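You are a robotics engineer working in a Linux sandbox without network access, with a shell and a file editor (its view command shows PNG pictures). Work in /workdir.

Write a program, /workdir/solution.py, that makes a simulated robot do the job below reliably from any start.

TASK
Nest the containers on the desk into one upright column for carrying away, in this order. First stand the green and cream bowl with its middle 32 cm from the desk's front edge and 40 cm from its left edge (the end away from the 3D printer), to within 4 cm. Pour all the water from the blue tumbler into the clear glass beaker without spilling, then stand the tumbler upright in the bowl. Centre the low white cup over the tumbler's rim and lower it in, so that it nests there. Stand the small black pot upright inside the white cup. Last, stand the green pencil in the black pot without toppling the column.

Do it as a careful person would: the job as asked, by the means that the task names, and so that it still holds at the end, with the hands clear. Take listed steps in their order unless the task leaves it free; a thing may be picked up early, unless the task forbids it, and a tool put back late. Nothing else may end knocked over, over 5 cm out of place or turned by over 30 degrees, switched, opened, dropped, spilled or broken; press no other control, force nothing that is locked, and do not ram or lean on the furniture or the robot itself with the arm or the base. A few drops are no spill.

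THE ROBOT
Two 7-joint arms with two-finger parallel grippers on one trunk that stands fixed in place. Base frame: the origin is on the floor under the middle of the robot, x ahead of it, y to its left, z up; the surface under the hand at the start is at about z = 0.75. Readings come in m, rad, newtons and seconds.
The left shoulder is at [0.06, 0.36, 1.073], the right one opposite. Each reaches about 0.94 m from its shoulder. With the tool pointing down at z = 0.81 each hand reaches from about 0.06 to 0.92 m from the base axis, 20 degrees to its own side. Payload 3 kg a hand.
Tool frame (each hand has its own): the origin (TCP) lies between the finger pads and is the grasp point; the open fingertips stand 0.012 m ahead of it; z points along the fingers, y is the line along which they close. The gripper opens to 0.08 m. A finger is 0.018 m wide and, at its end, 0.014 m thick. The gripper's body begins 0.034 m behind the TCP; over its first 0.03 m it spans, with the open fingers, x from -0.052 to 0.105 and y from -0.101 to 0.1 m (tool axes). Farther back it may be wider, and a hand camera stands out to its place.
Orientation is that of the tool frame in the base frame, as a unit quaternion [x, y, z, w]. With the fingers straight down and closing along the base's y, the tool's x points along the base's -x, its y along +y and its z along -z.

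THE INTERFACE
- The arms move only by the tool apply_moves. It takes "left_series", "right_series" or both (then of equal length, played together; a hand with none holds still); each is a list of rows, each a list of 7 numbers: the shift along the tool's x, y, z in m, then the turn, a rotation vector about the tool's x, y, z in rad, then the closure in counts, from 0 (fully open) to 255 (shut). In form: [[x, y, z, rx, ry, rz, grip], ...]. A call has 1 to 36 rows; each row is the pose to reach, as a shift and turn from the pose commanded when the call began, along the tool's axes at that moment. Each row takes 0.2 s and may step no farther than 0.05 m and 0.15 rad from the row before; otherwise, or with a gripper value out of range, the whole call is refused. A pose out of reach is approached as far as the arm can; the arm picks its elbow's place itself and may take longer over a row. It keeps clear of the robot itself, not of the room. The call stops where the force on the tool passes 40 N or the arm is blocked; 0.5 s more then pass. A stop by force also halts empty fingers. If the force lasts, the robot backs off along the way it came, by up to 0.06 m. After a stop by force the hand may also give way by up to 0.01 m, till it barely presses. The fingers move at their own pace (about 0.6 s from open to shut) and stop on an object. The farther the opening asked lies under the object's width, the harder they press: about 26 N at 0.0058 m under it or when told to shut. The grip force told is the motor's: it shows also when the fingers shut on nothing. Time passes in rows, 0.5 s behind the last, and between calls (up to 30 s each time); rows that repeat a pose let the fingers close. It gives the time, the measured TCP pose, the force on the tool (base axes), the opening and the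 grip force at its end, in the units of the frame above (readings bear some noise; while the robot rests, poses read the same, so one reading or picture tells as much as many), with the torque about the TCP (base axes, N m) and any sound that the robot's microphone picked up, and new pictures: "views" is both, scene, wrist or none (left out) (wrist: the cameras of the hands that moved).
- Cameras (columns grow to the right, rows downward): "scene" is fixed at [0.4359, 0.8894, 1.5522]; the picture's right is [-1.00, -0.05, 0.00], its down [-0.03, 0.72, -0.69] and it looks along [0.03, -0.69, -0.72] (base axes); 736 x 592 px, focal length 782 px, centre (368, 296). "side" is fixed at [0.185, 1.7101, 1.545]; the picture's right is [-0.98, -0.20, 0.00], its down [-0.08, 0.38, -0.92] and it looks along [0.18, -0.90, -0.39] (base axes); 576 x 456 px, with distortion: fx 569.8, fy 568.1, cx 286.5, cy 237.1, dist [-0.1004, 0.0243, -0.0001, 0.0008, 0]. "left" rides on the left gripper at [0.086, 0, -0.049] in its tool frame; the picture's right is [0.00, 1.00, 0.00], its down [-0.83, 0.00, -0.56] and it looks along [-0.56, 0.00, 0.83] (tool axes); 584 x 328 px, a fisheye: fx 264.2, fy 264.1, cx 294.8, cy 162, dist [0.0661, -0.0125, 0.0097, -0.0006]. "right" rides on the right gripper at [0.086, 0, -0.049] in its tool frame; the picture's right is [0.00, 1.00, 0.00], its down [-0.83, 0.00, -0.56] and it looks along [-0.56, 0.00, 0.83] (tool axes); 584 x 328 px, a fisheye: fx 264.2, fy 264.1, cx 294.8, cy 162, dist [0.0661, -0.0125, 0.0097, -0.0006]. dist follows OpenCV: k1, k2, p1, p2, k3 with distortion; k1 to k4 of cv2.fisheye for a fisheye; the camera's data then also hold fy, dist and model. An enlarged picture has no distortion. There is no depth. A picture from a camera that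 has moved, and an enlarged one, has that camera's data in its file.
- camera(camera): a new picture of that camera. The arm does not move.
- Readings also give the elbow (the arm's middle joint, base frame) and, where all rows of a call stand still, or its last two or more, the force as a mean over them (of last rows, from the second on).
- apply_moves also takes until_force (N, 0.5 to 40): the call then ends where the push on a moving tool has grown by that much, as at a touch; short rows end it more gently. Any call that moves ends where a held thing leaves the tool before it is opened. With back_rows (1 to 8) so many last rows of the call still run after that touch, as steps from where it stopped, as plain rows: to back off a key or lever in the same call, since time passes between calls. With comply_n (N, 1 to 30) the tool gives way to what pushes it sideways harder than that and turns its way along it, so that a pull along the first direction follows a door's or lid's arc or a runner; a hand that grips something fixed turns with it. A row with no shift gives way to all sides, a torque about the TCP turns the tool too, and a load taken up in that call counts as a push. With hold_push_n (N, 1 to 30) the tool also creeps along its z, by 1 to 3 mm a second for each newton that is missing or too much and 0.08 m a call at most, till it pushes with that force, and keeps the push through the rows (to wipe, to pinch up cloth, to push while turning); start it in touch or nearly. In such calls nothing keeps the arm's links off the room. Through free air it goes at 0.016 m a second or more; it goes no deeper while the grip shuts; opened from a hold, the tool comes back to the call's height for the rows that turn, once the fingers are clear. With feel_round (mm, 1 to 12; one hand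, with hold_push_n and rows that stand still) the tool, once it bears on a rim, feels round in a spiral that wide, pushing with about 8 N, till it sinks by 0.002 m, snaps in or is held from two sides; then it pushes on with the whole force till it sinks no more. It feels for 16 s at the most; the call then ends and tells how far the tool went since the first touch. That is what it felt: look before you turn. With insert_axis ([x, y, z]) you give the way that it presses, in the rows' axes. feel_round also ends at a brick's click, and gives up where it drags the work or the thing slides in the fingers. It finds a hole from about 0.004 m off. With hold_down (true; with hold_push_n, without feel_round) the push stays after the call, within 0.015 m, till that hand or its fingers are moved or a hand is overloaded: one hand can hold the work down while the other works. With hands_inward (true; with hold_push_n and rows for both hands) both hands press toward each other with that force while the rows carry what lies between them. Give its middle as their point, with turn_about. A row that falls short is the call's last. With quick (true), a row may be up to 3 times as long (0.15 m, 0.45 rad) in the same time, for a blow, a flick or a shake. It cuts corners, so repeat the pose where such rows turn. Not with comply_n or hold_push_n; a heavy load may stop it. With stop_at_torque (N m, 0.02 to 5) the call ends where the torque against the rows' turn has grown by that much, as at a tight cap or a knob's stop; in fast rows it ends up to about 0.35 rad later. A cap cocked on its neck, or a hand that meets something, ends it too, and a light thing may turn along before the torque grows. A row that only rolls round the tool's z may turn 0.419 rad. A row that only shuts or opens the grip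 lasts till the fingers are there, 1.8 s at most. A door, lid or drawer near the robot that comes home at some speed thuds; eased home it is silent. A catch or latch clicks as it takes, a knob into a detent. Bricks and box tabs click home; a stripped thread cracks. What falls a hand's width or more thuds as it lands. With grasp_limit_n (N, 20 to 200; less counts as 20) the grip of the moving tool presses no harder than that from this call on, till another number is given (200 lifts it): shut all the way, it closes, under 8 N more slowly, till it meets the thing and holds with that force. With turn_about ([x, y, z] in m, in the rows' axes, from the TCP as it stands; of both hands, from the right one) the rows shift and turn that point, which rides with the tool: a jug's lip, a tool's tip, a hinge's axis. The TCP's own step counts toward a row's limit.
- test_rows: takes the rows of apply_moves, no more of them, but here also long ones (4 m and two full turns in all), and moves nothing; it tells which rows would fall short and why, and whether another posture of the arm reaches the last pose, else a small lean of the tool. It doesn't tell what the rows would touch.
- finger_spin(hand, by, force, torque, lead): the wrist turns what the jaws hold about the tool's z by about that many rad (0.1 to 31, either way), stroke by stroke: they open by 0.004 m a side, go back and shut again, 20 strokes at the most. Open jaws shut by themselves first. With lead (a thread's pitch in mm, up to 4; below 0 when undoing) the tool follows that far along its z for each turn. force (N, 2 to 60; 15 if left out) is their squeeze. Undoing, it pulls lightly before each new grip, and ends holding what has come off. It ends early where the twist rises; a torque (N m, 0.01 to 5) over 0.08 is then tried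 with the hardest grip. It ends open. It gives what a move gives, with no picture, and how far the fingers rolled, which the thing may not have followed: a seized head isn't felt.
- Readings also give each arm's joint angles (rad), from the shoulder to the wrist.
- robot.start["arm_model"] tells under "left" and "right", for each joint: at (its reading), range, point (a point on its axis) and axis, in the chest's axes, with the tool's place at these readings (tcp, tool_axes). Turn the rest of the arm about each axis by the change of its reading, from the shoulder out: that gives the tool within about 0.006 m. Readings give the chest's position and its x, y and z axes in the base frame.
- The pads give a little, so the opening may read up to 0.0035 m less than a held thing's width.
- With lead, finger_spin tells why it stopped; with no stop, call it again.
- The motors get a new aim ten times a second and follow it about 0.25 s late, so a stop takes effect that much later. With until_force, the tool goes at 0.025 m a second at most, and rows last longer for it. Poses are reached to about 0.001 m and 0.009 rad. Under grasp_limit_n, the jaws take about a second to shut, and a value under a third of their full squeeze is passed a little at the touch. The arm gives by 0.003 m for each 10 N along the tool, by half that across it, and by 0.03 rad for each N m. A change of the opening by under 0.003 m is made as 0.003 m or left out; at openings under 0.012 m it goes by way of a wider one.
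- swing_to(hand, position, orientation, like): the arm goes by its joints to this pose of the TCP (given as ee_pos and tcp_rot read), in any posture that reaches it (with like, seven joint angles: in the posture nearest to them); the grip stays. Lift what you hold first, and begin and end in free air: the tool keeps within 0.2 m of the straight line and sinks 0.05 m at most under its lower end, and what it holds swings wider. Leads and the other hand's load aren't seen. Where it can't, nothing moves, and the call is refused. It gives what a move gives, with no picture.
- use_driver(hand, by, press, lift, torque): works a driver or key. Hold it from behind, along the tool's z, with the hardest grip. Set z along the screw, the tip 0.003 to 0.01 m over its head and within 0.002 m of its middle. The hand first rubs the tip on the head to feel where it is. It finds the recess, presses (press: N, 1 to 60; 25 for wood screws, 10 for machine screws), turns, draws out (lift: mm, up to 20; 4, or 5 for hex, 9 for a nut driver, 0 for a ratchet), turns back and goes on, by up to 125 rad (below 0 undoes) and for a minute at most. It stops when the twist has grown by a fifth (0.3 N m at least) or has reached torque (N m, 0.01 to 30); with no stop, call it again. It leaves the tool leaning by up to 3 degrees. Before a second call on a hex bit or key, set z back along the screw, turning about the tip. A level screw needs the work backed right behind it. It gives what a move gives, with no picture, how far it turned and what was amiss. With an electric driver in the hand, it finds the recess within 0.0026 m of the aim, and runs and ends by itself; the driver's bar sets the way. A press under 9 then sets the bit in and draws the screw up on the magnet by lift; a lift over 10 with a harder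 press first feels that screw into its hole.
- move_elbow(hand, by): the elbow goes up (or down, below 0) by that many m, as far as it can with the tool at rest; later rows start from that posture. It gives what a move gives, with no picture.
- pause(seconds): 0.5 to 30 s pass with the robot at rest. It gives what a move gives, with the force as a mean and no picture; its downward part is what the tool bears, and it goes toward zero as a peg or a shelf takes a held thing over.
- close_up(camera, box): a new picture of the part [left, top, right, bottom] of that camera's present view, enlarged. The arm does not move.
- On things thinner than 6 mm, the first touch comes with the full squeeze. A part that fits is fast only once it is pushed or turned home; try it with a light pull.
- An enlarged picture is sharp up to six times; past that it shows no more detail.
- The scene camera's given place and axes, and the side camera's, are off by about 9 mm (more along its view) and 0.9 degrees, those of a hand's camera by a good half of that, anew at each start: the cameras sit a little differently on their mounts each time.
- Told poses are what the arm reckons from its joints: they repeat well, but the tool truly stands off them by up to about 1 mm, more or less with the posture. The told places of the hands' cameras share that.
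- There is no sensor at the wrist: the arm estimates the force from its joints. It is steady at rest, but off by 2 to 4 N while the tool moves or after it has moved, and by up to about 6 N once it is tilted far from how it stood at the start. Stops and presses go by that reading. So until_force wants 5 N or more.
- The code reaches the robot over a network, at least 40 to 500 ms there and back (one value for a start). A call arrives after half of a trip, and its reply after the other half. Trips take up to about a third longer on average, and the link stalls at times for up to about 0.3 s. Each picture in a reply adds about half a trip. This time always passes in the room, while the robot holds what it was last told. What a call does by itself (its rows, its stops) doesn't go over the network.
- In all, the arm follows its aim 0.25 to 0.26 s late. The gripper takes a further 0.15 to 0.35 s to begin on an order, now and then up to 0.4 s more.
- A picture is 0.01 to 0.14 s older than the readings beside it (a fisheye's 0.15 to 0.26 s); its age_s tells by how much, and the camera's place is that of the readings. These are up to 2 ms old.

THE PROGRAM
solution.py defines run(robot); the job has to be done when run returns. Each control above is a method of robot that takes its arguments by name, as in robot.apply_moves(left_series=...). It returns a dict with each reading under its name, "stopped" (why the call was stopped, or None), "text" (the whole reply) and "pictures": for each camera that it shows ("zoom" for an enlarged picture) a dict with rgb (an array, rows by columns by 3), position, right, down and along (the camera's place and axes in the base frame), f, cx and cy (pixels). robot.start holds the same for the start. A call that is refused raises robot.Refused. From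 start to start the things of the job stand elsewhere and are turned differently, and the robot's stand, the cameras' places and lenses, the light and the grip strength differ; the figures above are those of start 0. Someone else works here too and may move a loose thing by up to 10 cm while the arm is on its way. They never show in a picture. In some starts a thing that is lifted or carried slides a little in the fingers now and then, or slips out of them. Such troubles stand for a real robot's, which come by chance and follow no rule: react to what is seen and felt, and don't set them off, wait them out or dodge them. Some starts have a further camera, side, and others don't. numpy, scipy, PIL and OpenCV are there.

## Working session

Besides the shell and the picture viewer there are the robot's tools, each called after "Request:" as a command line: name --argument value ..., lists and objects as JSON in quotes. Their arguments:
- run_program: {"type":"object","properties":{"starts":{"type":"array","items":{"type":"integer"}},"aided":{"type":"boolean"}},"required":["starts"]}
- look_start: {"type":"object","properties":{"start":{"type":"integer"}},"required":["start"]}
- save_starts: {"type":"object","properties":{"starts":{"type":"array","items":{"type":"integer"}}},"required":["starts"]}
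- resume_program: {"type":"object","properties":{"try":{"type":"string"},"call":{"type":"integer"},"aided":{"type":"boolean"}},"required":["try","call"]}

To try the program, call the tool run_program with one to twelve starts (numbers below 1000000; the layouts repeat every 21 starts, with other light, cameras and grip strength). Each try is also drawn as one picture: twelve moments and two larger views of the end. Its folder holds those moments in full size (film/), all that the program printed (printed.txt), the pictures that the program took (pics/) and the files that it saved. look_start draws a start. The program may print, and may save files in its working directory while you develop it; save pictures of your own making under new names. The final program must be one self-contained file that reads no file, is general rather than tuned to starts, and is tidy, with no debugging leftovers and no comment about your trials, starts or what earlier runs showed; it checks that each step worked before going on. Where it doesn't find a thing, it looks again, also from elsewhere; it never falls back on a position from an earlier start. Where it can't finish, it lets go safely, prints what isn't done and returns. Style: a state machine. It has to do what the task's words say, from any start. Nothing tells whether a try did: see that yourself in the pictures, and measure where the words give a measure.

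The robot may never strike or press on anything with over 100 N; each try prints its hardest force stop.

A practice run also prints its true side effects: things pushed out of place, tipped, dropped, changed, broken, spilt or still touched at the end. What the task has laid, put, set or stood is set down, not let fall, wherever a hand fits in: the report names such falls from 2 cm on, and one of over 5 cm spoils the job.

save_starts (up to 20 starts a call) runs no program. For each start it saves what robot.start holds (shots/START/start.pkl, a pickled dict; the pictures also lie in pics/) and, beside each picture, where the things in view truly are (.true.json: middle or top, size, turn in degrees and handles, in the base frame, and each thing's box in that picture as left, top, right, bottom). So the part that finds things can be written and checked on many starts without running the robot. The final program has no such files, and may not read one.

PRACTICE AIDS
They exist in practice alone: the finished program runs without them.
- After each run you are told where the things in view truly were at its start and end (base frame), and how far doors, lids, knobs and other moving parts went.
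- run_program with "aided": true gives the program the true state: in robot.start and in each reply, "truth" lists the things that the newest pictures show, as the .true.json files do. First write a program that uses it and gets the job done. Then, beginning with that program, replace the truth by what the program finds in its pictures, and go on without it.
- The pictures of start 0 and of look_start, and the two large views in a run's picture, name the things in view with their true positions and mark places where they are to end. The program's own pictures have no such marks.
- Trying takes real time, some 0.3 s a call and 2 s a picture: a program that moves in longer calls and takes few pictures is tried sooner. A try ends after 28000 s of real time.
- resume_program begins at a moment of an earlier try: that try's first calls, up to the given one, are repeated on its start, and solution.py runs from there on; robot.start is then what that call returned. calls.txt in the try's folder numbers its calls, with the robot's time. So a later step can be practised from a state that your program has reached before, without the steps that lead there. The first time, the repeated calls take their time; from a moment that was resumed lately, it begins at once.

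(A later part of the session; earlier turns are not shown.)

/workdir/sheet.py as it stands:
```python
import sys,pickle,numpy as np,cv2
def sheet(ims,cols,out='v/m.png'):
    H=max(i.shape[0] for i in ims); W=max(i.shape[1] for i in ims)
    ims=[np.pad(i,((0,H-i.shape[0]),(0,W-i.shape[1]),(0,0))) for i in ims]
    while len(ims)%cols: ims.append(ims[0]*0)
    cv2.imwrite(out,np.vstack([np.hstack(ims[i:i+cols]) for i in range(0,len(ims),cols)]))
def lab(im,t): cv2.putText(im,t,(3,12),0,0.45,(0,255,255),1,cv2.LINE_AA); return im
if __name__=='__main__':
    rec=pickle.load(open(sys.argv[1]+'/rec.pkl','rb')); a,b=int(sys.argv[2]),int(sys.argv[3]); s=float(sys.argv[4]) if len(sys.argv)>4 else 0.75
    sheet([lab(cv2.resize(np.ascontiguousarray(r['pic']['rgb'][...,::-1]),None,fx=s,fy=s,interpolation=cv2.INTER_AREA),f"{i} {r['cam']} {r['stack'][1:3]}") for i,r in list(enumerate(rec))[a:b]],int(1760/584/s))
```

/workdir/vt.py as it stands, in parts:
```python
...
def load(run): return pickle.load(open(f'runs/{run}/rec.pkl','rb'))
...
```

```bash
cd /workdir && cat src/c_plan.py
```

```text
# --------------------------------------------------------------------------------------------
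# Planning

YAWS = np.radians(np.arange(-255, 256, 15.0))
CARRY_HEIGHT = 0.02
HOVER = 0.10
POUR_TILT = np.radians(104)
SWERVES = np.radians([0, -30, 30, -45, 45])
PALM_CLEARANCE = 0.0297
TURN_COST = 0.25


def pose_grid(*columns):
    """Every combination of the given values, one array for each column."""
    return [grid.ravel() for grid in np.meshgrid(*columns, indexing="ij")]


def poses_at(positions, yaw, pitch, roll=0.0):
    return np.column_stack([positions, *np.broadcast_arrays(yaw, pitch, roll)])


def tip_depth(pitch):
    """How far the lowest corner of the fingers lies under the tool's origin."""
    return FINGER_TIP * np.cos(pitch) + FINGER_HALF_WIDTH * np.abs(np.sin(pitch))


def grips(thing):
    """The tool poses from which a thing can be taken, and the opening to come with."""
    shape = thing.shape
    opening = min(2 * shape.rim_radius + 0.026, FULL_OPENING)
    if not thing.upright:
        return lying_grips(thing), opening
    if shape is BOWL:
        yaw, side = pose_grid(YAWS, [-1, 1])
        wall = thing.top + (shape.rim_radius - 0.004) * heading(yaw + side * np.pi / 2) - 0.015 * UP
        return poses_at(wall, yaw, 0.0, side * np.radians(12)), 0.04
    if shape is TUMBLER:
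        yaw, pitch = pose_grid(YAWS, np.radians([-30, -42, -55]))
        ahead = np.interp(-pitch, np.radians([30, 42, 55]), [0.003, 0.004, 0.006])
        depth = (PALM_CLEARANCE + ahead + shape.rim_radius * np.sin(pitch)) / np.cos(pitch)
        poses = poses_at(thing.top - np.outer(depth, UP), yaw, pitch)
        return shifted(poses, -ahead[:, None] * frame(poses)[..., 2]), opening
    yaw, pitch = pose_grid(YAWS, np.radians(np.arange(-40, 41, 10)))
    depth = 0.0135 - tip_depth(pitch)
    return poses_at(thing.top - np.outer(depth, UP) - 0.004 * np.sin(pitch)[:, None] * heading(yaw), yaw, pitch), opening


def lying_grips(thing):
    """Grips that lean toward the end that is to be on top, so that the hand can stand it up."""
    poses = []
    for lying in (thing, thing.reversed()) if thing.shape is PENCIL else (thing,):
        from_top = [0.035, 0.05] if thing.shape is PENCIL else [0.3 * thing.shape.height]
        half_turns, lean, back = pose_grid(np.arange(-2, 3), np.radians([15, 25, 35, 45]), from_top)
        toward_foot = np.arctan2(-lying.axis[1], -lying.axis[0])
        pads = lying.top - np.outer(back, lying.axis) - 0.005 * np.outer(np.sin(lean), heading(toward_foot))
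        pads[:, 2] = np.maximum(pads[:, 2] + 0.003, DESK_Z + 0.0007 + tip_depth(lean))
        poses.append(poses_at(pads, toward_foot + np.pi * half_turns, np.where(half_turns % 2, -lean, lean)))
    poses = np.concatenate(poses)
    return poses[np.abs(poses[:, 3]) <= YAWS[-1]]


def as_held(thing, pose):
    """The thing in tool axes.  Of a pencil, the end toward the hand counts as the top."""
    held = thing.in_tool(pose)
    return held.reversed() if thing.shape is PENCIL and held.axis[2] > 0 else held


def standing_poses(held, foot, yaws):
    """The tool poses at which a held thing stands upright with its foot at a point."""
    poses = poses_at(np.zeros((len(yaws), 3)), yaws, *tilt_of(held.axis))
    return shifted(poses, foot - frame(poses) @ held.foot)


def pouring_paths(held, beaker, yaws, swerve):
    """For each yaw, the poses that tip the held tumbler with its lip over the beaker.
    The water leaves on the camera's side, `swerve` off the middle between the fingers."""
    tilts = np.linspace(0, POUR_TILT, 19)
    stages = np.radians([0, 30, 45, 60, 90])
    short_of_middle = np.interp(tilts, stages, [0.054, 0.021, 0.014, 0.012, 0.012])
    over_rim = np.interp(tilts, stages, [CARRY_HEIGHT + 0.003, 0.040, 0.034, 0.027, 0.021])
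    over_rim += 0.008 * np.sin(swerve) ** 2 * np.sin(tilts)
    toward = heading(np.pi + swerve)
    upright = frame([0, 0, 0, 0, *tilt_of(held.axis)])
    lip = held.top + TUMBLER.rim_radius * toward @ upright
    path = np.array([pose_from(over * UP - short * toward - axes @ lip, axes, 0.0) for short, over, axes
                     in zip(short_of_middle, over_rim, turn(np.cross(UP, toward), tilts) @ upright)])
    positions = beaker.top + path[:, :3] @ np.swapaxes(turn(UP, yaws), 1, 2)
    return np.concatenate([positions, path[:, 3:] + np.multiply.outer(yaws, [1, 0, 0])[:, None]], 2)


def strain(gap, slack):
    """The cost of passing obstacles by `gap` metres and joint limits by `slack` radians."""
    cost = 0.02 / np.clip(gap, 1e-3, 0.05) + 0.3 / np.clip(slack, 1e-3, 0.8)
    return np.where((gap > 0.003) & (slack > 0.06), cost, np.inf)


class Planner:
    """Chooses grips, placings and ways that keep the arm in reach and clear of the room."""

    def __init__(self, room):
        self.room = room

    def path_costs(self, arm, paths, gap):
        """The cost of each path, given the gap that the hand has along it."""
        costs = np.full(len(paths), np.inf)
        clear = gap > 0.003
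        if clear.any():
            postures, slack = arm.trace_afresh(paths[clear])
            link_gap = self.room.gap(arm.links(postures)).min(1)
            costs[clear] = strain(np.minimum(gap[clear], 0.4 * link_gap), slack.min(1))
        return costs

    def grip_costs(self, arm, thing):
        poses, opening = grips(thing)
        paths = raised(poses[:, None], np.array([0, 0.03, 0.06, HOVER]))
        around = self.room.stacked if thing.shape in self.room.stacked else [thing.shape]
        hand = carried(paths, HAND)
        gap = np.minimum(self.room.gap(hand, [thing.shape]), self.room.gap(carried(paths, fingers(opening)), around))
        gap = np.minimum(gap, height_over_desk(hand)).min(1)
        return poses, self.path_costs(arm, paths, gap) + (poses[:, 4] ** 2 * 1.5 if thing.upright else 0)

    def standing_costs(self, arm, held, foot):
        """For each yaw, the cost of lowering the held thing onto `foot` and leaving it."""
        paths = raised(standing_poses(held, foot, YAWS)[:, None], np.array([0, 0.04, 0.085]))
        skip = [held.shape]
        tips = fingers(min(2 * held.shape.rim_radius + 0.02, FULL_OPENING))
        gap = np.minimum(self.room.gap(carried(paths, HAND), skip),
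                         self.room.gap(carried(paths, tips), skip + self.room.stacked))
        return self.path_costs(arm, paths, np.minimum(gap, height_over_desk(carried(paths, HAND))).min(1))

    def pours(self, arm, held):
        """All paths for pouring, swerve by swerve and yaw by yaw, and their costs."""
        paths = np.concatenate([pouring_paths(held, self.room.things[BEAKER], YAWS, swerve) for swerve in SWERVES])
        hand = carried(paths[:, ::2], np.concatenate([HAND, fingers(2 * TUMBLER.rim_radius)]))
        tumbler = carried(paths[:, ::2], held.spheres())
        gap = np.minimum(self.room.gap(hand, [TUMBLER]), self.room.gap(tumbler, [TUMBLER, BEAKER])).min(1)
        over_desk = self.room.within_desk(tumbler[:, 0, 0, :3], TUMBLER.foot_radius)
        costs = self.path_costs(arm, paths[:, ::2], gap) + np.where(over_desk, 0, 1.5)
        return paths, costs + np.repeat(SWERVES ** 2, len(YAWS))

    def pouring_costs(self, arm, held):
        """For each yaw, the cost of the best way to pour."""
        return self.pours(arm, held)[1].reshape(len(SWERVES), -1).min(0)

    def best_grip(self, arms, thing, stages):
        """The arm and pose for taking a thing, such that all later stages can be done too.
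        A stage is a function of the arm and the held thing that gives a cost for each yaw."""
        best, choice = np.inf, None
        turning = TURN_COST * np.abs(YAWS[:, None] - YAWS)
        for arm in arms:
            poses, costs = self.grip_costs(arm, thing)
            outlook = {}
            for index in np.argsort(costs):
                pose = poses[index]
                cost = costs[index] + 0.4 * TURN_COST * abs(pose[3] - arm.pose[3])
                if cost + 0.75 * len(stages) >= best:
                    continue
                held = as_held(thing, pose)
                key = (*np.round(held.foot, 2), *np.round(held.axis, 1))
                if key not in outlook:
                    outlook[key] = np.zeros(len(YAWS))
                    for stage in reversed(stages):
                        outlook[key] = stage(arm, held) + (outlook[key] + turning).min(1)
                cost += (outlook[key] + TURN_COST * np.abs(YAWS - pose[3])).min()
                if cost < best:
                    best, choice = cost, (arm, pose)
        if choice is None:
            raise Setback(f"no arm has a clear grip on the {thing.shape.name}")
        return choice

    @staticmethod
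    def ranked(arm, goals, costs, purpose):
        """The indices of the goals that can be used, the easiest first."""
        total = costs + TURN_COST * np.abs(goals[:, 3] - arm.pose[3])
        order = np.argsort(total)[:np.isfinite(total).sum()]
        if not len(order):
            raise Setback(f"the {arm.side} arm has no clear way to {purpose}")
        return order

    @staticmethod
    def tracks(start, goal):
        """Level tracks from start to goal: the straight one and others that bow to the side."""
        part = np.linspace(0, 1, 41)
        line = np.linspace(start, goal, len(part))
        along = unit((goal - start) * [1, 1, 0, 0, 0, 0] + [1e-6, 0, 0, 0, 0, 0])[:3]
        bows = [np.zeros_like(part)]
        for peak in (0.15, 0.5, 0.85):
            bump = np.interp(part, [0, max(peak - 0.15, 0.12), min(peak + 0.15, 0.88), 1], [0, 1, 1, 0])
            bows += [width * side * bump for width in (0.03, 0.06, 0.10, 0.16) for side in (-1, 1)]
        return shifted(line, np.multiply.outer(bows, np.cross(UP, along)))

    def way(self, arm, goal):
        """Waypoints to a goal, or None.  A held thing stays low and goes round what it can."""
        start, held = arm.pose, arm.held
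        spheres = np.concatenate([HAND, fingers(max(arm.width, FULL_OPENING * (1 - arm.closure / 255)))]
                                 + ([held.spheres()] if held else []))
        skip = [held.shape] if held else []
        paths = self.tracks(start, goal)
        steps = np.diff(paths, axis=1)
        strides = np.linalg.norm(steps[..., :2], axis=2) + 0.08 * np.linalg.norm(steps[..., 3:], axis=2)
        gone = np.pad(np.cumsum(strides, 1), ((0, 0), (1, 0)))
        left = gone[:, -1:] - gone
        widest = 0.02 if held else 0.04
        first, last = np.clip(self.room.gap(carried(np.array([start, goal]), spheres), skip) - 0.001, 0.002, widest)
        margin = np.minimum(np.minimum(first + 0.2 * gone, last + 0.2 * left), widest)

        body = carried(paths, spheres)
        lowest = paths[..., 2] - height_over_desk(body) + CARRY_HEIGHT if held else paths[..., 2]
        need = np.maximum(lowest, paths[..., 2] + self.room.lift_needed(body, margin, skip))
        need[:, 0], need[:, -1] = np.maximum(need[:, 0], start[2]), np.maximum(need[:, -1], goal[2])
        need = ndimage.maximum_filter1d(need, 3, axis=1)
        paths[..., 2] = (need[:, None, :] - 1.5 * np.abs(gone[:, :, None] - gone[:, None, :])).max(2)

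        climb = paths[..., 2] - lowest
        costs = gone[:, -1] + np.abs(np.diff(paths[..., 2])).sum(1)
        if held:
            off_desk = ~self.room.within_desk(paths[..., :3] + frame(paths) @ held.middle, 0.02)
            costs += ((20 * climb + 10 * off_desk)[:, 1:] * strides).sum(1)
        paths = np.concatenate([np.linspace(np.broadcast_to(start, paths[:, 0].shape), paths[:, 0], 3, axis=1)[:, 1:],
                                paths[:, 1:], np.broadcast_to(goal, paths[:, :1].shape)], 1)
        postures, slack = arm.trace(paths, arm.read("joint angles"))
        gap, link_gap = self.room.gap(carried(paths, spheres), skip), self.room.gap(arm.links(postures))
        usable = ((gap[:, 2:-1] > 0.001).all(1) & (slack[:, 2:] > 0.02).all(1)
                  & (link_gap.min(1) > np.minimum(link_gap[:, 0] - 0.003, 0.01)))
        return paths[np.argmin(np.where(usable, costs, np.inf))] if usable.any() else None
```

```bash
cd /workdir && cat src/d_job.py
```

```text
# --------------------------------------------------------------------------------------------
# The job

class State(Enum):
    SURVEY = auto()
    MAKE_ROOM = auto()
    PLACE_BOWL = auto()
    POUR = auto()
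    STAND_TUMBLER = auto()
    NEST_CUP = auto()
    STAND_POT = auto()
    STAND_PENCIL = auto()
    INSPECT = auto()
    RECOVER = auto()
    DONE = auto()
    GIVE_UP = auto()


STACKING = {TUMBLER: State.STAND_TUMBLER, CUP: State.NEST_CUP, POT: State.STAND_POT, PENCIL: State.STAND_PENCIL}
MOST_SETBACKS = 14
TOUCH = 7.0

# Views of the desk for the left hand; the right hand takes their mirror images.
SURVEY_POSES = np.array([(0.50, 0.22, 1.10, 0, -15), (0.56, 0.22, 1.07, -90, -10), (0.62, 0.16, 1.08, -175, -15)], float)


class Job:
    def __init__(self, robot):
        self.link = Link(robot)
        self.arms = [Arm(self.link, "left"), Arm(self.link, "right")]
        self.room = Room()
        self.eyes = Eyes(self.link, self.room)
        self.planner = Planner(self.room)
        self.poured = False
        self.setbacks = 0

    def run(self):
        steps = {
            State.SURVEY: self.survey,
            State.MAKE_ROOM: self.make_room,
            State.PLACE_BOWL: self.place_bowl,
            State.POUR: self.pour,
            State.STAND_TUMBLER: lambda: self.stack(TUMBLER),
            State.NEST_CUP: lambda: self.stack(CUP),
            State.STAND_POT: lambda: self.stack(POT),
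            State.STAND_PENCIL: lambda: self.stack(PENCIL),
            State.INSPECT: self.inspect,
            State.RECOVER: self.recover,
        }
        state = State.SURVEY
        while state in steps:
            print(f"{self.link.readings['clock']:6.1f} s  {state.name}")
            try:
                state = steps[state]()
            except Setback as setback:
                print(f"          setback: {setback}")
                self.setbacks += 1
                state = State.RECOVER if self.setbacks <= MOST_SETBACKS else State.GIVE_UP
        if state is State.GIVE_UP:
            self.give_up()

    def next_state(self):
        """The first step of the job that is not done yet."""
        if BOWL not in self.room.stacked:
            return State.PLACE_BOWL
        if not self.poured:
            return State.POUR
        return next((state for shape, state in STACKING.items() if shape not in self.room.stacked), State.INSPECT)

    # ---- states

    def survey(self):
        views = []
        for arm in self.arms:
            for x, y, z, yaw, pitch in SURVEY_POSES:
                arm.aim_opening(FULL_OPENING)
                self.clear_for(arm)
                y = y if arm.side == "left" else 0.17 - y
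                arm.go(np.array([x, y, z, np.radians(yaw) * arm.outward, np.radians(pitch), 0]), FREE)
                views.append(self.eyes.look(arm))
        self.eyes.survey(views)
        return self.next_state()

    def make_room(self):
        """Set aside whatever stands on the bowl's place."""
        for shape in self.in_the_way(self.bowl_place()):
            foot = self.free_place(shape)
            arm = self.take(shape, lambda arm, held: self.planner.standing_costs(arm, held, foot))
            self.put(arm, lambda: foot)
        return State.PLACE_BOWL

    def place_bowl(self):
        foot = self.bowl_place()
        if self.in_the_way(foot):
            return State.MAKE_ROOM
        arm = self.take(BOWL, lambda arm, held: self.planner.standing_costs(arm, held, foot))
        self.put(arm, self.bowl_place)
        if not self.bowl_is_placed():
            raise Setback("the bowl is not at its place")
        self.room.stacked = [BOWL]
        return self.next_state()

    def pour(self):
        arm = self.take(TUMBLER, self.planner.pouring_costs,
                        lambda arm, held: self.planner.standing_costs(arm, held, self.seat(TUMBLER)))
        for _ in range(4):
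            beaker, held = self.room.things[BEAKER], arm.held
            paths, costs = self.planner.pours(arm, held)
            order = self.planner.ranked(arm, paths[:, 0], costs, "pour")
            swerve, yaw = divmod(order[self.travel(arm, paths[order, 0], BRIMFUL)], len(YAWS))
            self.eyes.refresh(self.check_grip(arm), BEAKER)
            if self.room.things[BEAKER].distance_to(beaker) < 0.006 and arm.held.distance_to(held) < 0.004:
                break
        else:
            raise Setback("the tumbler does not come to rest beside the beaker")
        path = pouring_paths(arm.held, self.room.things[BEAKER], YAWS, SWERVES[swerve])[yaw]
        arm.go(path, POURING)
        self.link.call("pause", seconds=3.0)
        self.eyes.look(arm)
        arm.go(path[::-1], BRIMFUL)
        self.poured = True
        self.check_grip(arm)
        return self.next_state()

    def stack(self, shape):
        """Put the next thing into the column."""
        arm = next((arm for arm in self.arms if arm.held), None)
        if arm is None:
            arm = self.take(shape, lambda arm, held: self.planner.standing_costs(arm, held, self.seat(shape)))
        self.put(arm, lambda: self.seat(shape), into=self.room.stacked[-1])
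        return self.next_state()

    def inspect(self):
        arm = max(self.arms, key=lambda arm: arm.pose[0])
        foot = self.room.things[BOWL].foot
        self.travel(arm, [[*(foot - 0.09 * heading(yaw) + 0.25 * UP), yaw, 0, 0] for yaw in np.radians([0, 45, -45, 90, -90])], FREE)
        self.eyes.look(arm)
        for arm in self.arms:
            self.park(arm)
        return State.DONE

    def recover(self):
        for arm in self.arms:
            self.let_go(arm)
        for arm in self.arms:
            if np.linalg.norm(arm.pose[:3] - arm.rest[:3]) > 0.02:
                self.eyes.refresh(self.eyes.look(arm))
        return self.next_state()

    def give_up(self):
        for arm in self.arms:
            self.let_go(arm)
            self.park(arm)

    # ---- places

    def bowl_place(self):
        """The place asked for, or up to 15 mm beside it where that leaves more room."""
        x, y = pose_grid(*[np.linspace(-0.015, 0.015, 7)] * 2)
        feet = self.room.on_desk(BOWL_SPOT[0] + x, BOWL_SPOT[1] + y)
        probe = np.concatenate([feet, np.zeros((len(feet), 1))], 1)[:, None]
        room = np.minimum(self.room.gap(probe, [BOWL]) - BOWL.rim_radius, 0.025)
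        off = np.hypot(x, y)
        if room[off <= 0.015].max() < 0.014:
            return self.room.on_desk(*BOWL_SPOT)
        return feet[np.argmax(np.where(off <= 0.015, room - 0.3 * off, -1))]

    def bowl_is_placed(self):
        return np.linalg.norm(self.room.things[BOWL].foot - self.room.on_desk(*BOWL_SPOT)) < 0.03

    def in_the_way(self, foot):
        """The things of the column that a bowl standing at `foot` would come too near."""
        probe = np.array([[*foot, BOWL.rim_radius]])
        return [shape for shape in COLUMN[1:]
                if self.room.gap(probe, [other for other in self.room.things if other is not shape]) < 0.013]

    def free_place(self, shape):
        """A bare spot on the desk, near the thing and well clear of all else and of the bowl's place."""
        feet = self.room.on_desk(*pose_grid(np.arange(0.09, 0.40, 0.015), np.arange(-0.62, -0.1, 0.015)))
        probe = np.concatenate([feet, np.zeros((len(feet), 1))], 1)[:, None]
        from_bowl = np.linalg.norm(feet - self.room.on_desk(*BOWL_SPOT), axis=1) - BOWL.rim_radius
        room = np.minimum(self.room.gap(probe, [shape]), from_bowl) - shape.rim_radius
        merit = np.minimum(room, 0.06) - 0.15 * np.linalg.norm(feet - self.room.things[shape].foot, axis=1)
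        usable = (room > 0.025) & self.eyes.is_bare(feet, shape.foot_radius)
        if not usable.any():
            raise Setback(f"there is no free place for the {shape.name}")
        return feet[np.argmax(np.where(usable, merit, -1))]

    def seat(self, shape):
        """Where the foot of a thing comes to rest in the column."""
        under = self.room.things[COLUMN[COLUMN.index(shape) - 1]]
        return under.foot + under.shape.floor * under.axis

    # ---- moves

    def park(self, arm):
        if np.linalg.norm(arm.pose[:3] - arm.rest[:3]) < 0.02:
            return
        if self.room.corner is not None and arm.pose[2] < 1.04:
            self.travel(arm, [[0.42, 0.06 + 0.22 * arm.outward, 1.08, 0, 0, 0]], FREE)
        arm.go(np.array([[0.38, 0.06 + 0.30 * arm.outward, 1.12, 0, 0, 0], arm.rest]), FREE)

    def clear_for(self, arm):
        for other in self.arms:
            if other is not arm:
                self.park(other)

    def travel(self, arm, goals, pace):
        """Go to the first of the goals that has a clear way, and give its index."""
        for index, goal in enumerate(np.array(goals, float)[:8]):
            way = self.planner.way(arm, goal)
            if way is not None:
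                arm.go(way, pace)
                return index
        raise Setback(f"the {arm.side} arm has no clear way")

    def approach(self, shape, stages):
        """Bring an open hand to just over a thing, looking on the way.  Gives the arm and the grip."""
        for _ in range(5):
            planned = dict(self.room.things)
            arm, pose = self.planner.best_grip(self.arms, planned[shape], stages)
            self.clear_for(arm)
            arm.aim_opening(grips(planned[shape])[1])
            self.travel(arm, [raised(pose, HOVER)], FREE)
            for height in (0.038, None):
                self.eyes.refresh(self.eyes.look(arm), shape)
                if any(self.room.things[other].distance_to(thing) > 0.012 for other, thing in planned.items()):
                    arm.go(raised(arm.pose, pose[2] + HOVER - arm.pose[2]), CARRY)
                    break
                poses = grips(self.room.things[shape])[0]
                pose = poses[np.argmin(np.linalg.norm(poses - pose, axis=1))]
                if height is None:
                    return arm, pose
                arm.go(raised(pose, height), CARRY)
        raise Setback(f"the {shape.name} does not stay where it was seen")

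    def take(self, shape, *stages):
        """Grip a thing and lift it just off the desk.  Gives the arm that holds it."""
        arm, pose = self.approach(shape, stages)
        thing = self.room.things[shape]
        arm.go(raised(pose, 0.033), CREEP)
        if arm.glide(pose, CREEP, until_force=TOUCH + 2) and arm.pose[2] > pose[2] + 0.002:
            raise Setback(f"the fingers met something on the way down to the {shape.name}")
        self.eyes.refresh(self.eyes.look(arm), shape)
        if self.room.things[shape].distance_to(thing) > 0.006:
            raise Setback(f"the {shape.name} is no longer between the fingers")
        arm.set_opening(0)
        arm.held = as_held(thing, arm.pose)
        if shape is not BOWL:
            arm.held = arm.held.moved(-arm.held.middle * [0, 1, 0])
        self.check_width(arm)
        arm.go(raised(arm.pose, CARRY_HEIGHT), CREEP)
        self.check_grip(arm)
        return arm

    @staticmethod
    def check_width(arm):
        shape = arm.held.shape
        least, most = (0.0012, 0.012) if shape is BOWL else (1.6 * shape.rim_radius - 0.002, 2 * shape.rim_radius + 0.005)
        if not least < arm.width < most:
            raise Setback(f"the {shape.name} is not between the fingers")

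    def check_grip(self, arm):
        """See how the held thing lies in the fingers now.  Gives the picture."""
        self.check_width(arm)
        view = self.eyes.look(arm)
        before, arm.held = arm.held, self.eyes.held_thing(view, arm)
        if arm.held.distance_to(before) > (0.016 if before.shape is BOWL else 0.007):
            raise Setback(f"the {before.shape.name} slid in the fingers")
        return view

    def put(self, arm, foot, into=None):
        """Stand the held thing with its foot at the point that the function `foot` gives."""
        shape = arm.held.shape
        pace = BRIMFUL if shape is TUMBLER and not self.poured else CARRY
        for _ in range(4):
            planned = foot()
            over = max(self.room.things[other].top[2] for other in self.room.stacked) - planned[2] if into else 0.0
            goals = raised(standing_poses(arm.held, planned, YAWS), over + CARRY_HEIGHT)
            costs = self.planner.standing_costs(arm, arm.held, planned)
            order = self.planner.ranked(arm, goals, costs, f"stand the {shape.name}")
            yaw = YAWS[order[self.travel(arm, goals[order], pace)]]
            self.eyes.refresh(self.check_grip(arm))
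            if np.linalg.norm(foot() - planned) < 0.008:
                break
        else:
            raise Setback(f"the place for the {shape.name} does not stay where it was seen")
        seated = standing_poses(arm.held, foot(), np.array([yaw]))[0]
        arm.go(raised(seated, over + 0.008), CREEP)
        lowest = raised(seated, -0.004)
        if into in (TUMBLER, CUP):
            lowest[2] = max(lowest[2], self.room.things[TUMBLER].top[2] + 0.001 + tip_depth(seated[4]))
        arm.glide(lowest, CREEP, until_force=TOUCH)
        if arm.pose[2] > max(lowest[2], seated[2]) + (0.014 if into in (CUP, POT) else 0.005):
            arm.go(raised(seated, over + CARRY_HEIGHT), CREEP)
            raise Setback(f"the {shape.name} met something on the way down")
        self.check_width(arm)
        self.release(arm)
        self.room.things[shape] = Thing(shape, foot(), UP)
        if into:
            self.room.stacked.append(shape)
        self.eyes.refresh(self.eyes.look(arm), shape)

    def release(self, arm):
        """Open the fingers and draw the hand back."""
        shape = arm.held.shape
        arm.set_opening(0.04 if shape is BOWL else arm.width + 0.018)
        arm.held = None
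        pose = arm.pose
        if shape is PENCIL:
            pose = shifted(pose, -0.05 * frame(pose)[:, 2])
            arm.go(np.array([pose, raised(pose, 0.03)]), CREEP)
        else:
            arm.go(np.array([raised(pose, 0.03)]), CREEP)
            arm.go(raised(pose, 0.085), CARRY)

    def let_go(self, arm):
        """Set down whatever the hand still holds, open it and lift it clear."""
        if arm.held is not None:
            try:
                self.check_width(arm)
            except Setback:
                arm.held = None
        if arm.held is not None:
            thing = arm.held.in_base(arm.pose)
            drop = height_over_desk(thing.spheres())
            arm.glide(raised(arm.pose, -drop - 0.004), CREEP, until_force=TOUCH)
            self.room.things[thing.shape] = arm.held.in_base(arm.pose)
            self.release(arm)
        elif arm.pose[2] < 0.92:
            arm.go(raised(arm.pose, 0.08), CARRY)


def run(robot):
    Job(robot).run()
```

```bash
cd /workdir && python3 - <<'E'
import pickle
rec=pickle.load(open('runs/012_start8/rec.pkl','rb'))
for i,r in enumerate(rec): print(i,r['n'],r['cam'],r['stack'][1:4],list(r['held'].values())[:1] and list(r['held'].values())[0][0],r['stacked'])
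E
python3 sheet.py runs/012_start8 0 20 0.75
```

```text
0 3 left [] [] []
1 5 left [] [] []
2 7 left [] [] []
3 11 right [] [] []
4 13 right [] [] []
5 15 right [] [] []
6 17 right ['take', 'place_bowl'] [] []
7 19 right ['take', 'place_bowl'] [] []
8 22 right ['place_bowl'] [] []
9 25 right ['take', 'place_bowl'] bowl []
10 27 right ['put', 'place_bowl'] bowl []
11 33 right ['place_bowl'] [] []
12 37 left ['take', 'pour'] [] ['bowl']
13 39 left ['take', 'pour'] [] ['bowl']
14 42 left ['pour'] [] ['bowl']
15 45 left ['take', 'pour'] tumbler ['bowl']
16 47 left ['pour'] tumbler ['bowl']
17 52 left [] tumbler ['bowl']
18 55 left ['pour'] tumbler ['bowl']
19 57 left ['put', 'stack'] tumbler ['bowl']
20 63 left ['stack'] [] ['bowl', 'tumbler']
21 65 left ['take', 'stack'] [] ['bowl', 'tumbler']
22 67 left ['take', 'stack'] [] ['bowl', 'tumbler']
23 70 left ['stack'] [] ['bowl', 'tumbler']
24 73 left ['take', 'stack'] cup ['bowl', 'tumbler']
25 75 left ['put', 'stack'] cup ['bowl', 'tumbler']
26 81 left ['stack'] [] ['bowl', 'tumbler', 'cup']
27 83 left ['take', 'stack'] [] ['bowl', 'tumbler', 'cup']
28 85 left ['take', 'stack'] [] ['bowl', 'tumbler', 'cup']
29 88 left ['stack'] [] ['bowl', 'tumbler', 'cup']
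30 91 left ['take', 'stack'] pot ['bowl', 'tumbler', 'cup']
31 93 left ['put', 'stack'] pot ['bowl', 'tumbler', 'cup']
32 99 left ['stack'] [] ['bowl', 'tumbler', 'cup', 'pot']
33 101 left ['take', 'stack'] [] ['bowl', 'tumbler', 'cup', 'pot']
34 103 left ['take', 'stack'] [] ['bowl', 'tumbler', 'cup', 'pot']
35 106 left ['take', 'stack'] [] ['bowl', 'tumbler', 'cup', 'pot']
36 108 left ['take', 'stack'] [] ['bowl', 'tumbler', 'cup', 'pot']
37 111 left ['stack'] [] ['bowl', 'tumbler', 'cup', 'pot']
38 114 left ['take', 'stack'] pencil ['bowl', 'tumbler', 'cup', 'pot']
39 116 left ['put', 'stack'] pencil ['bowl', 'tumbler', 'cup', 'pot']
40 121 left ['stack'] [] ['bowl', 'tumbler', 'cup', 'pot', 'pencil']
41 123 left [] [] ['bowl', 'tumbler', 'cup', 'pot', 'pencil']
```

View /workdir/v/m.png

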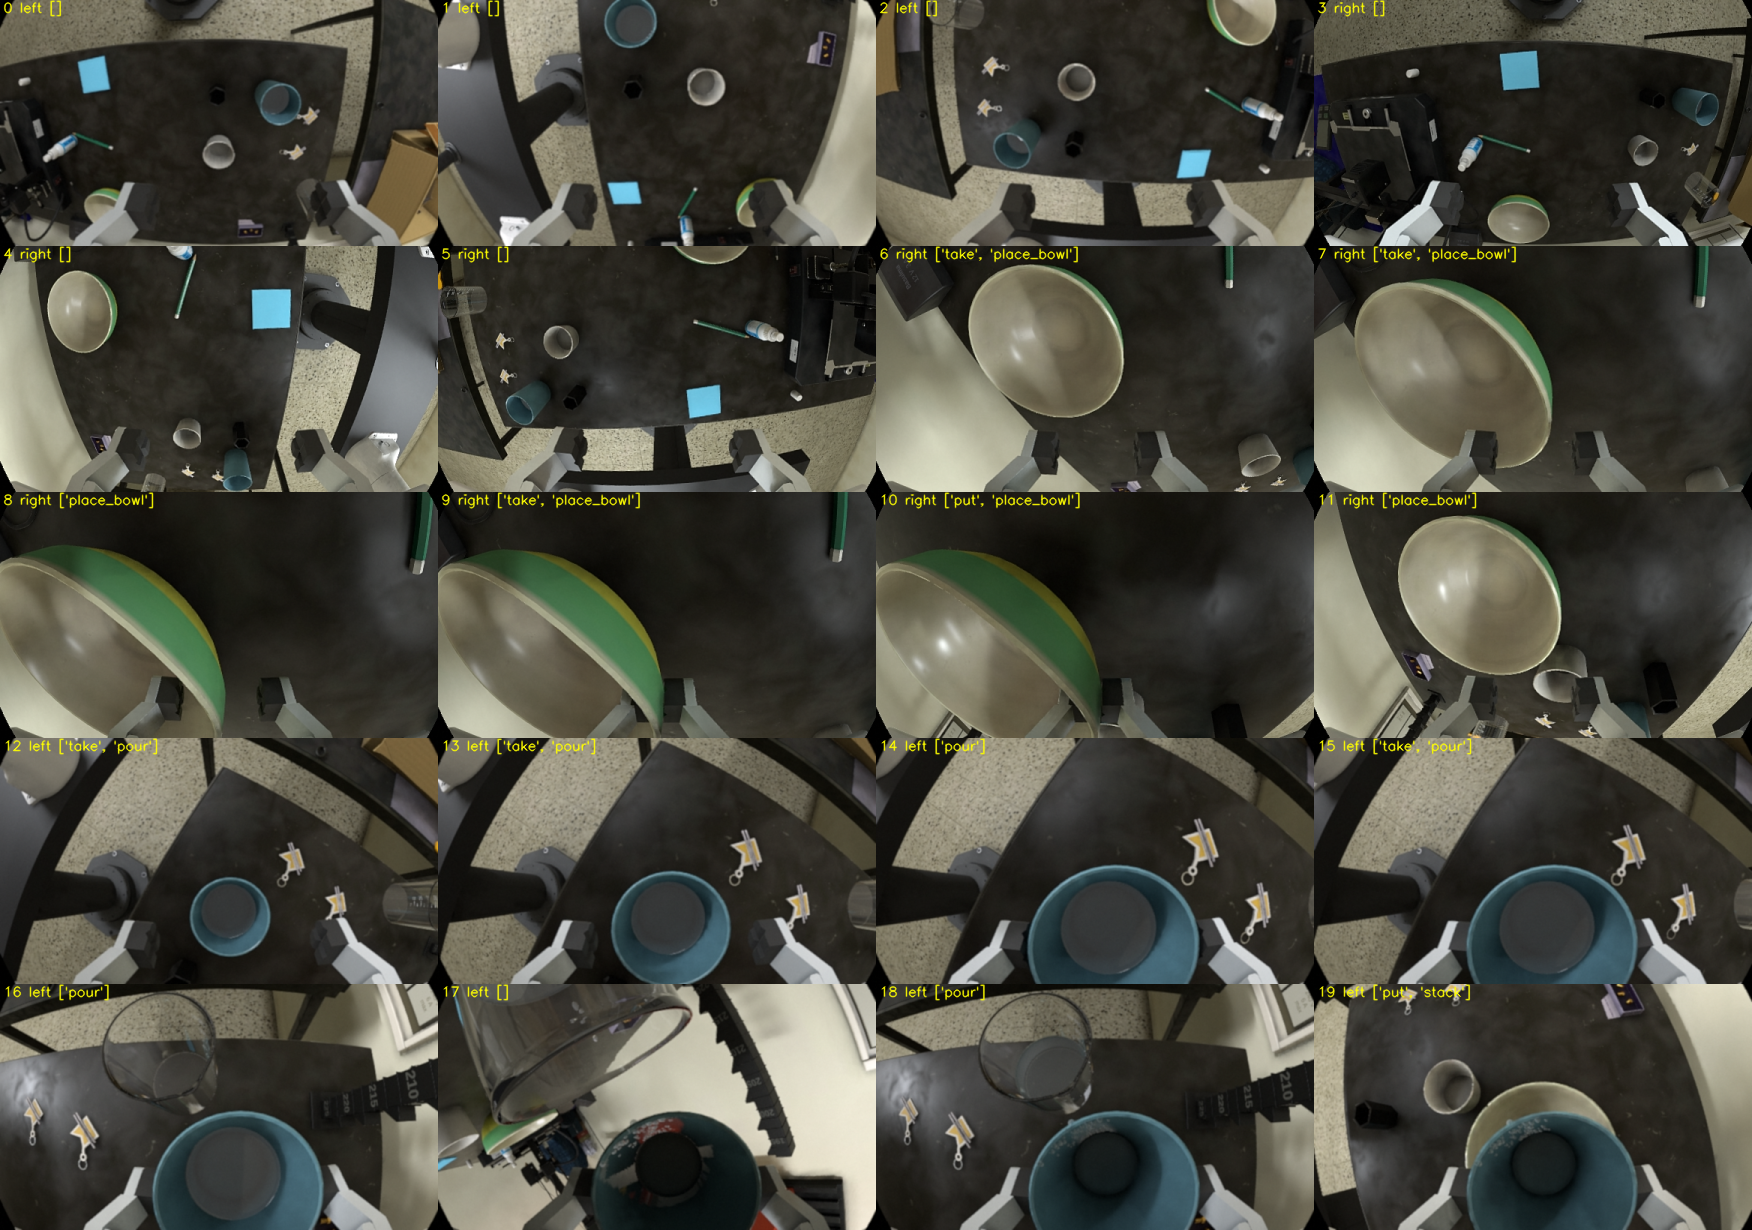

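```bash
cd /workdir && python3 sheet.py runs/012_start8 20 42 0.75
```

```text
(no output)
```

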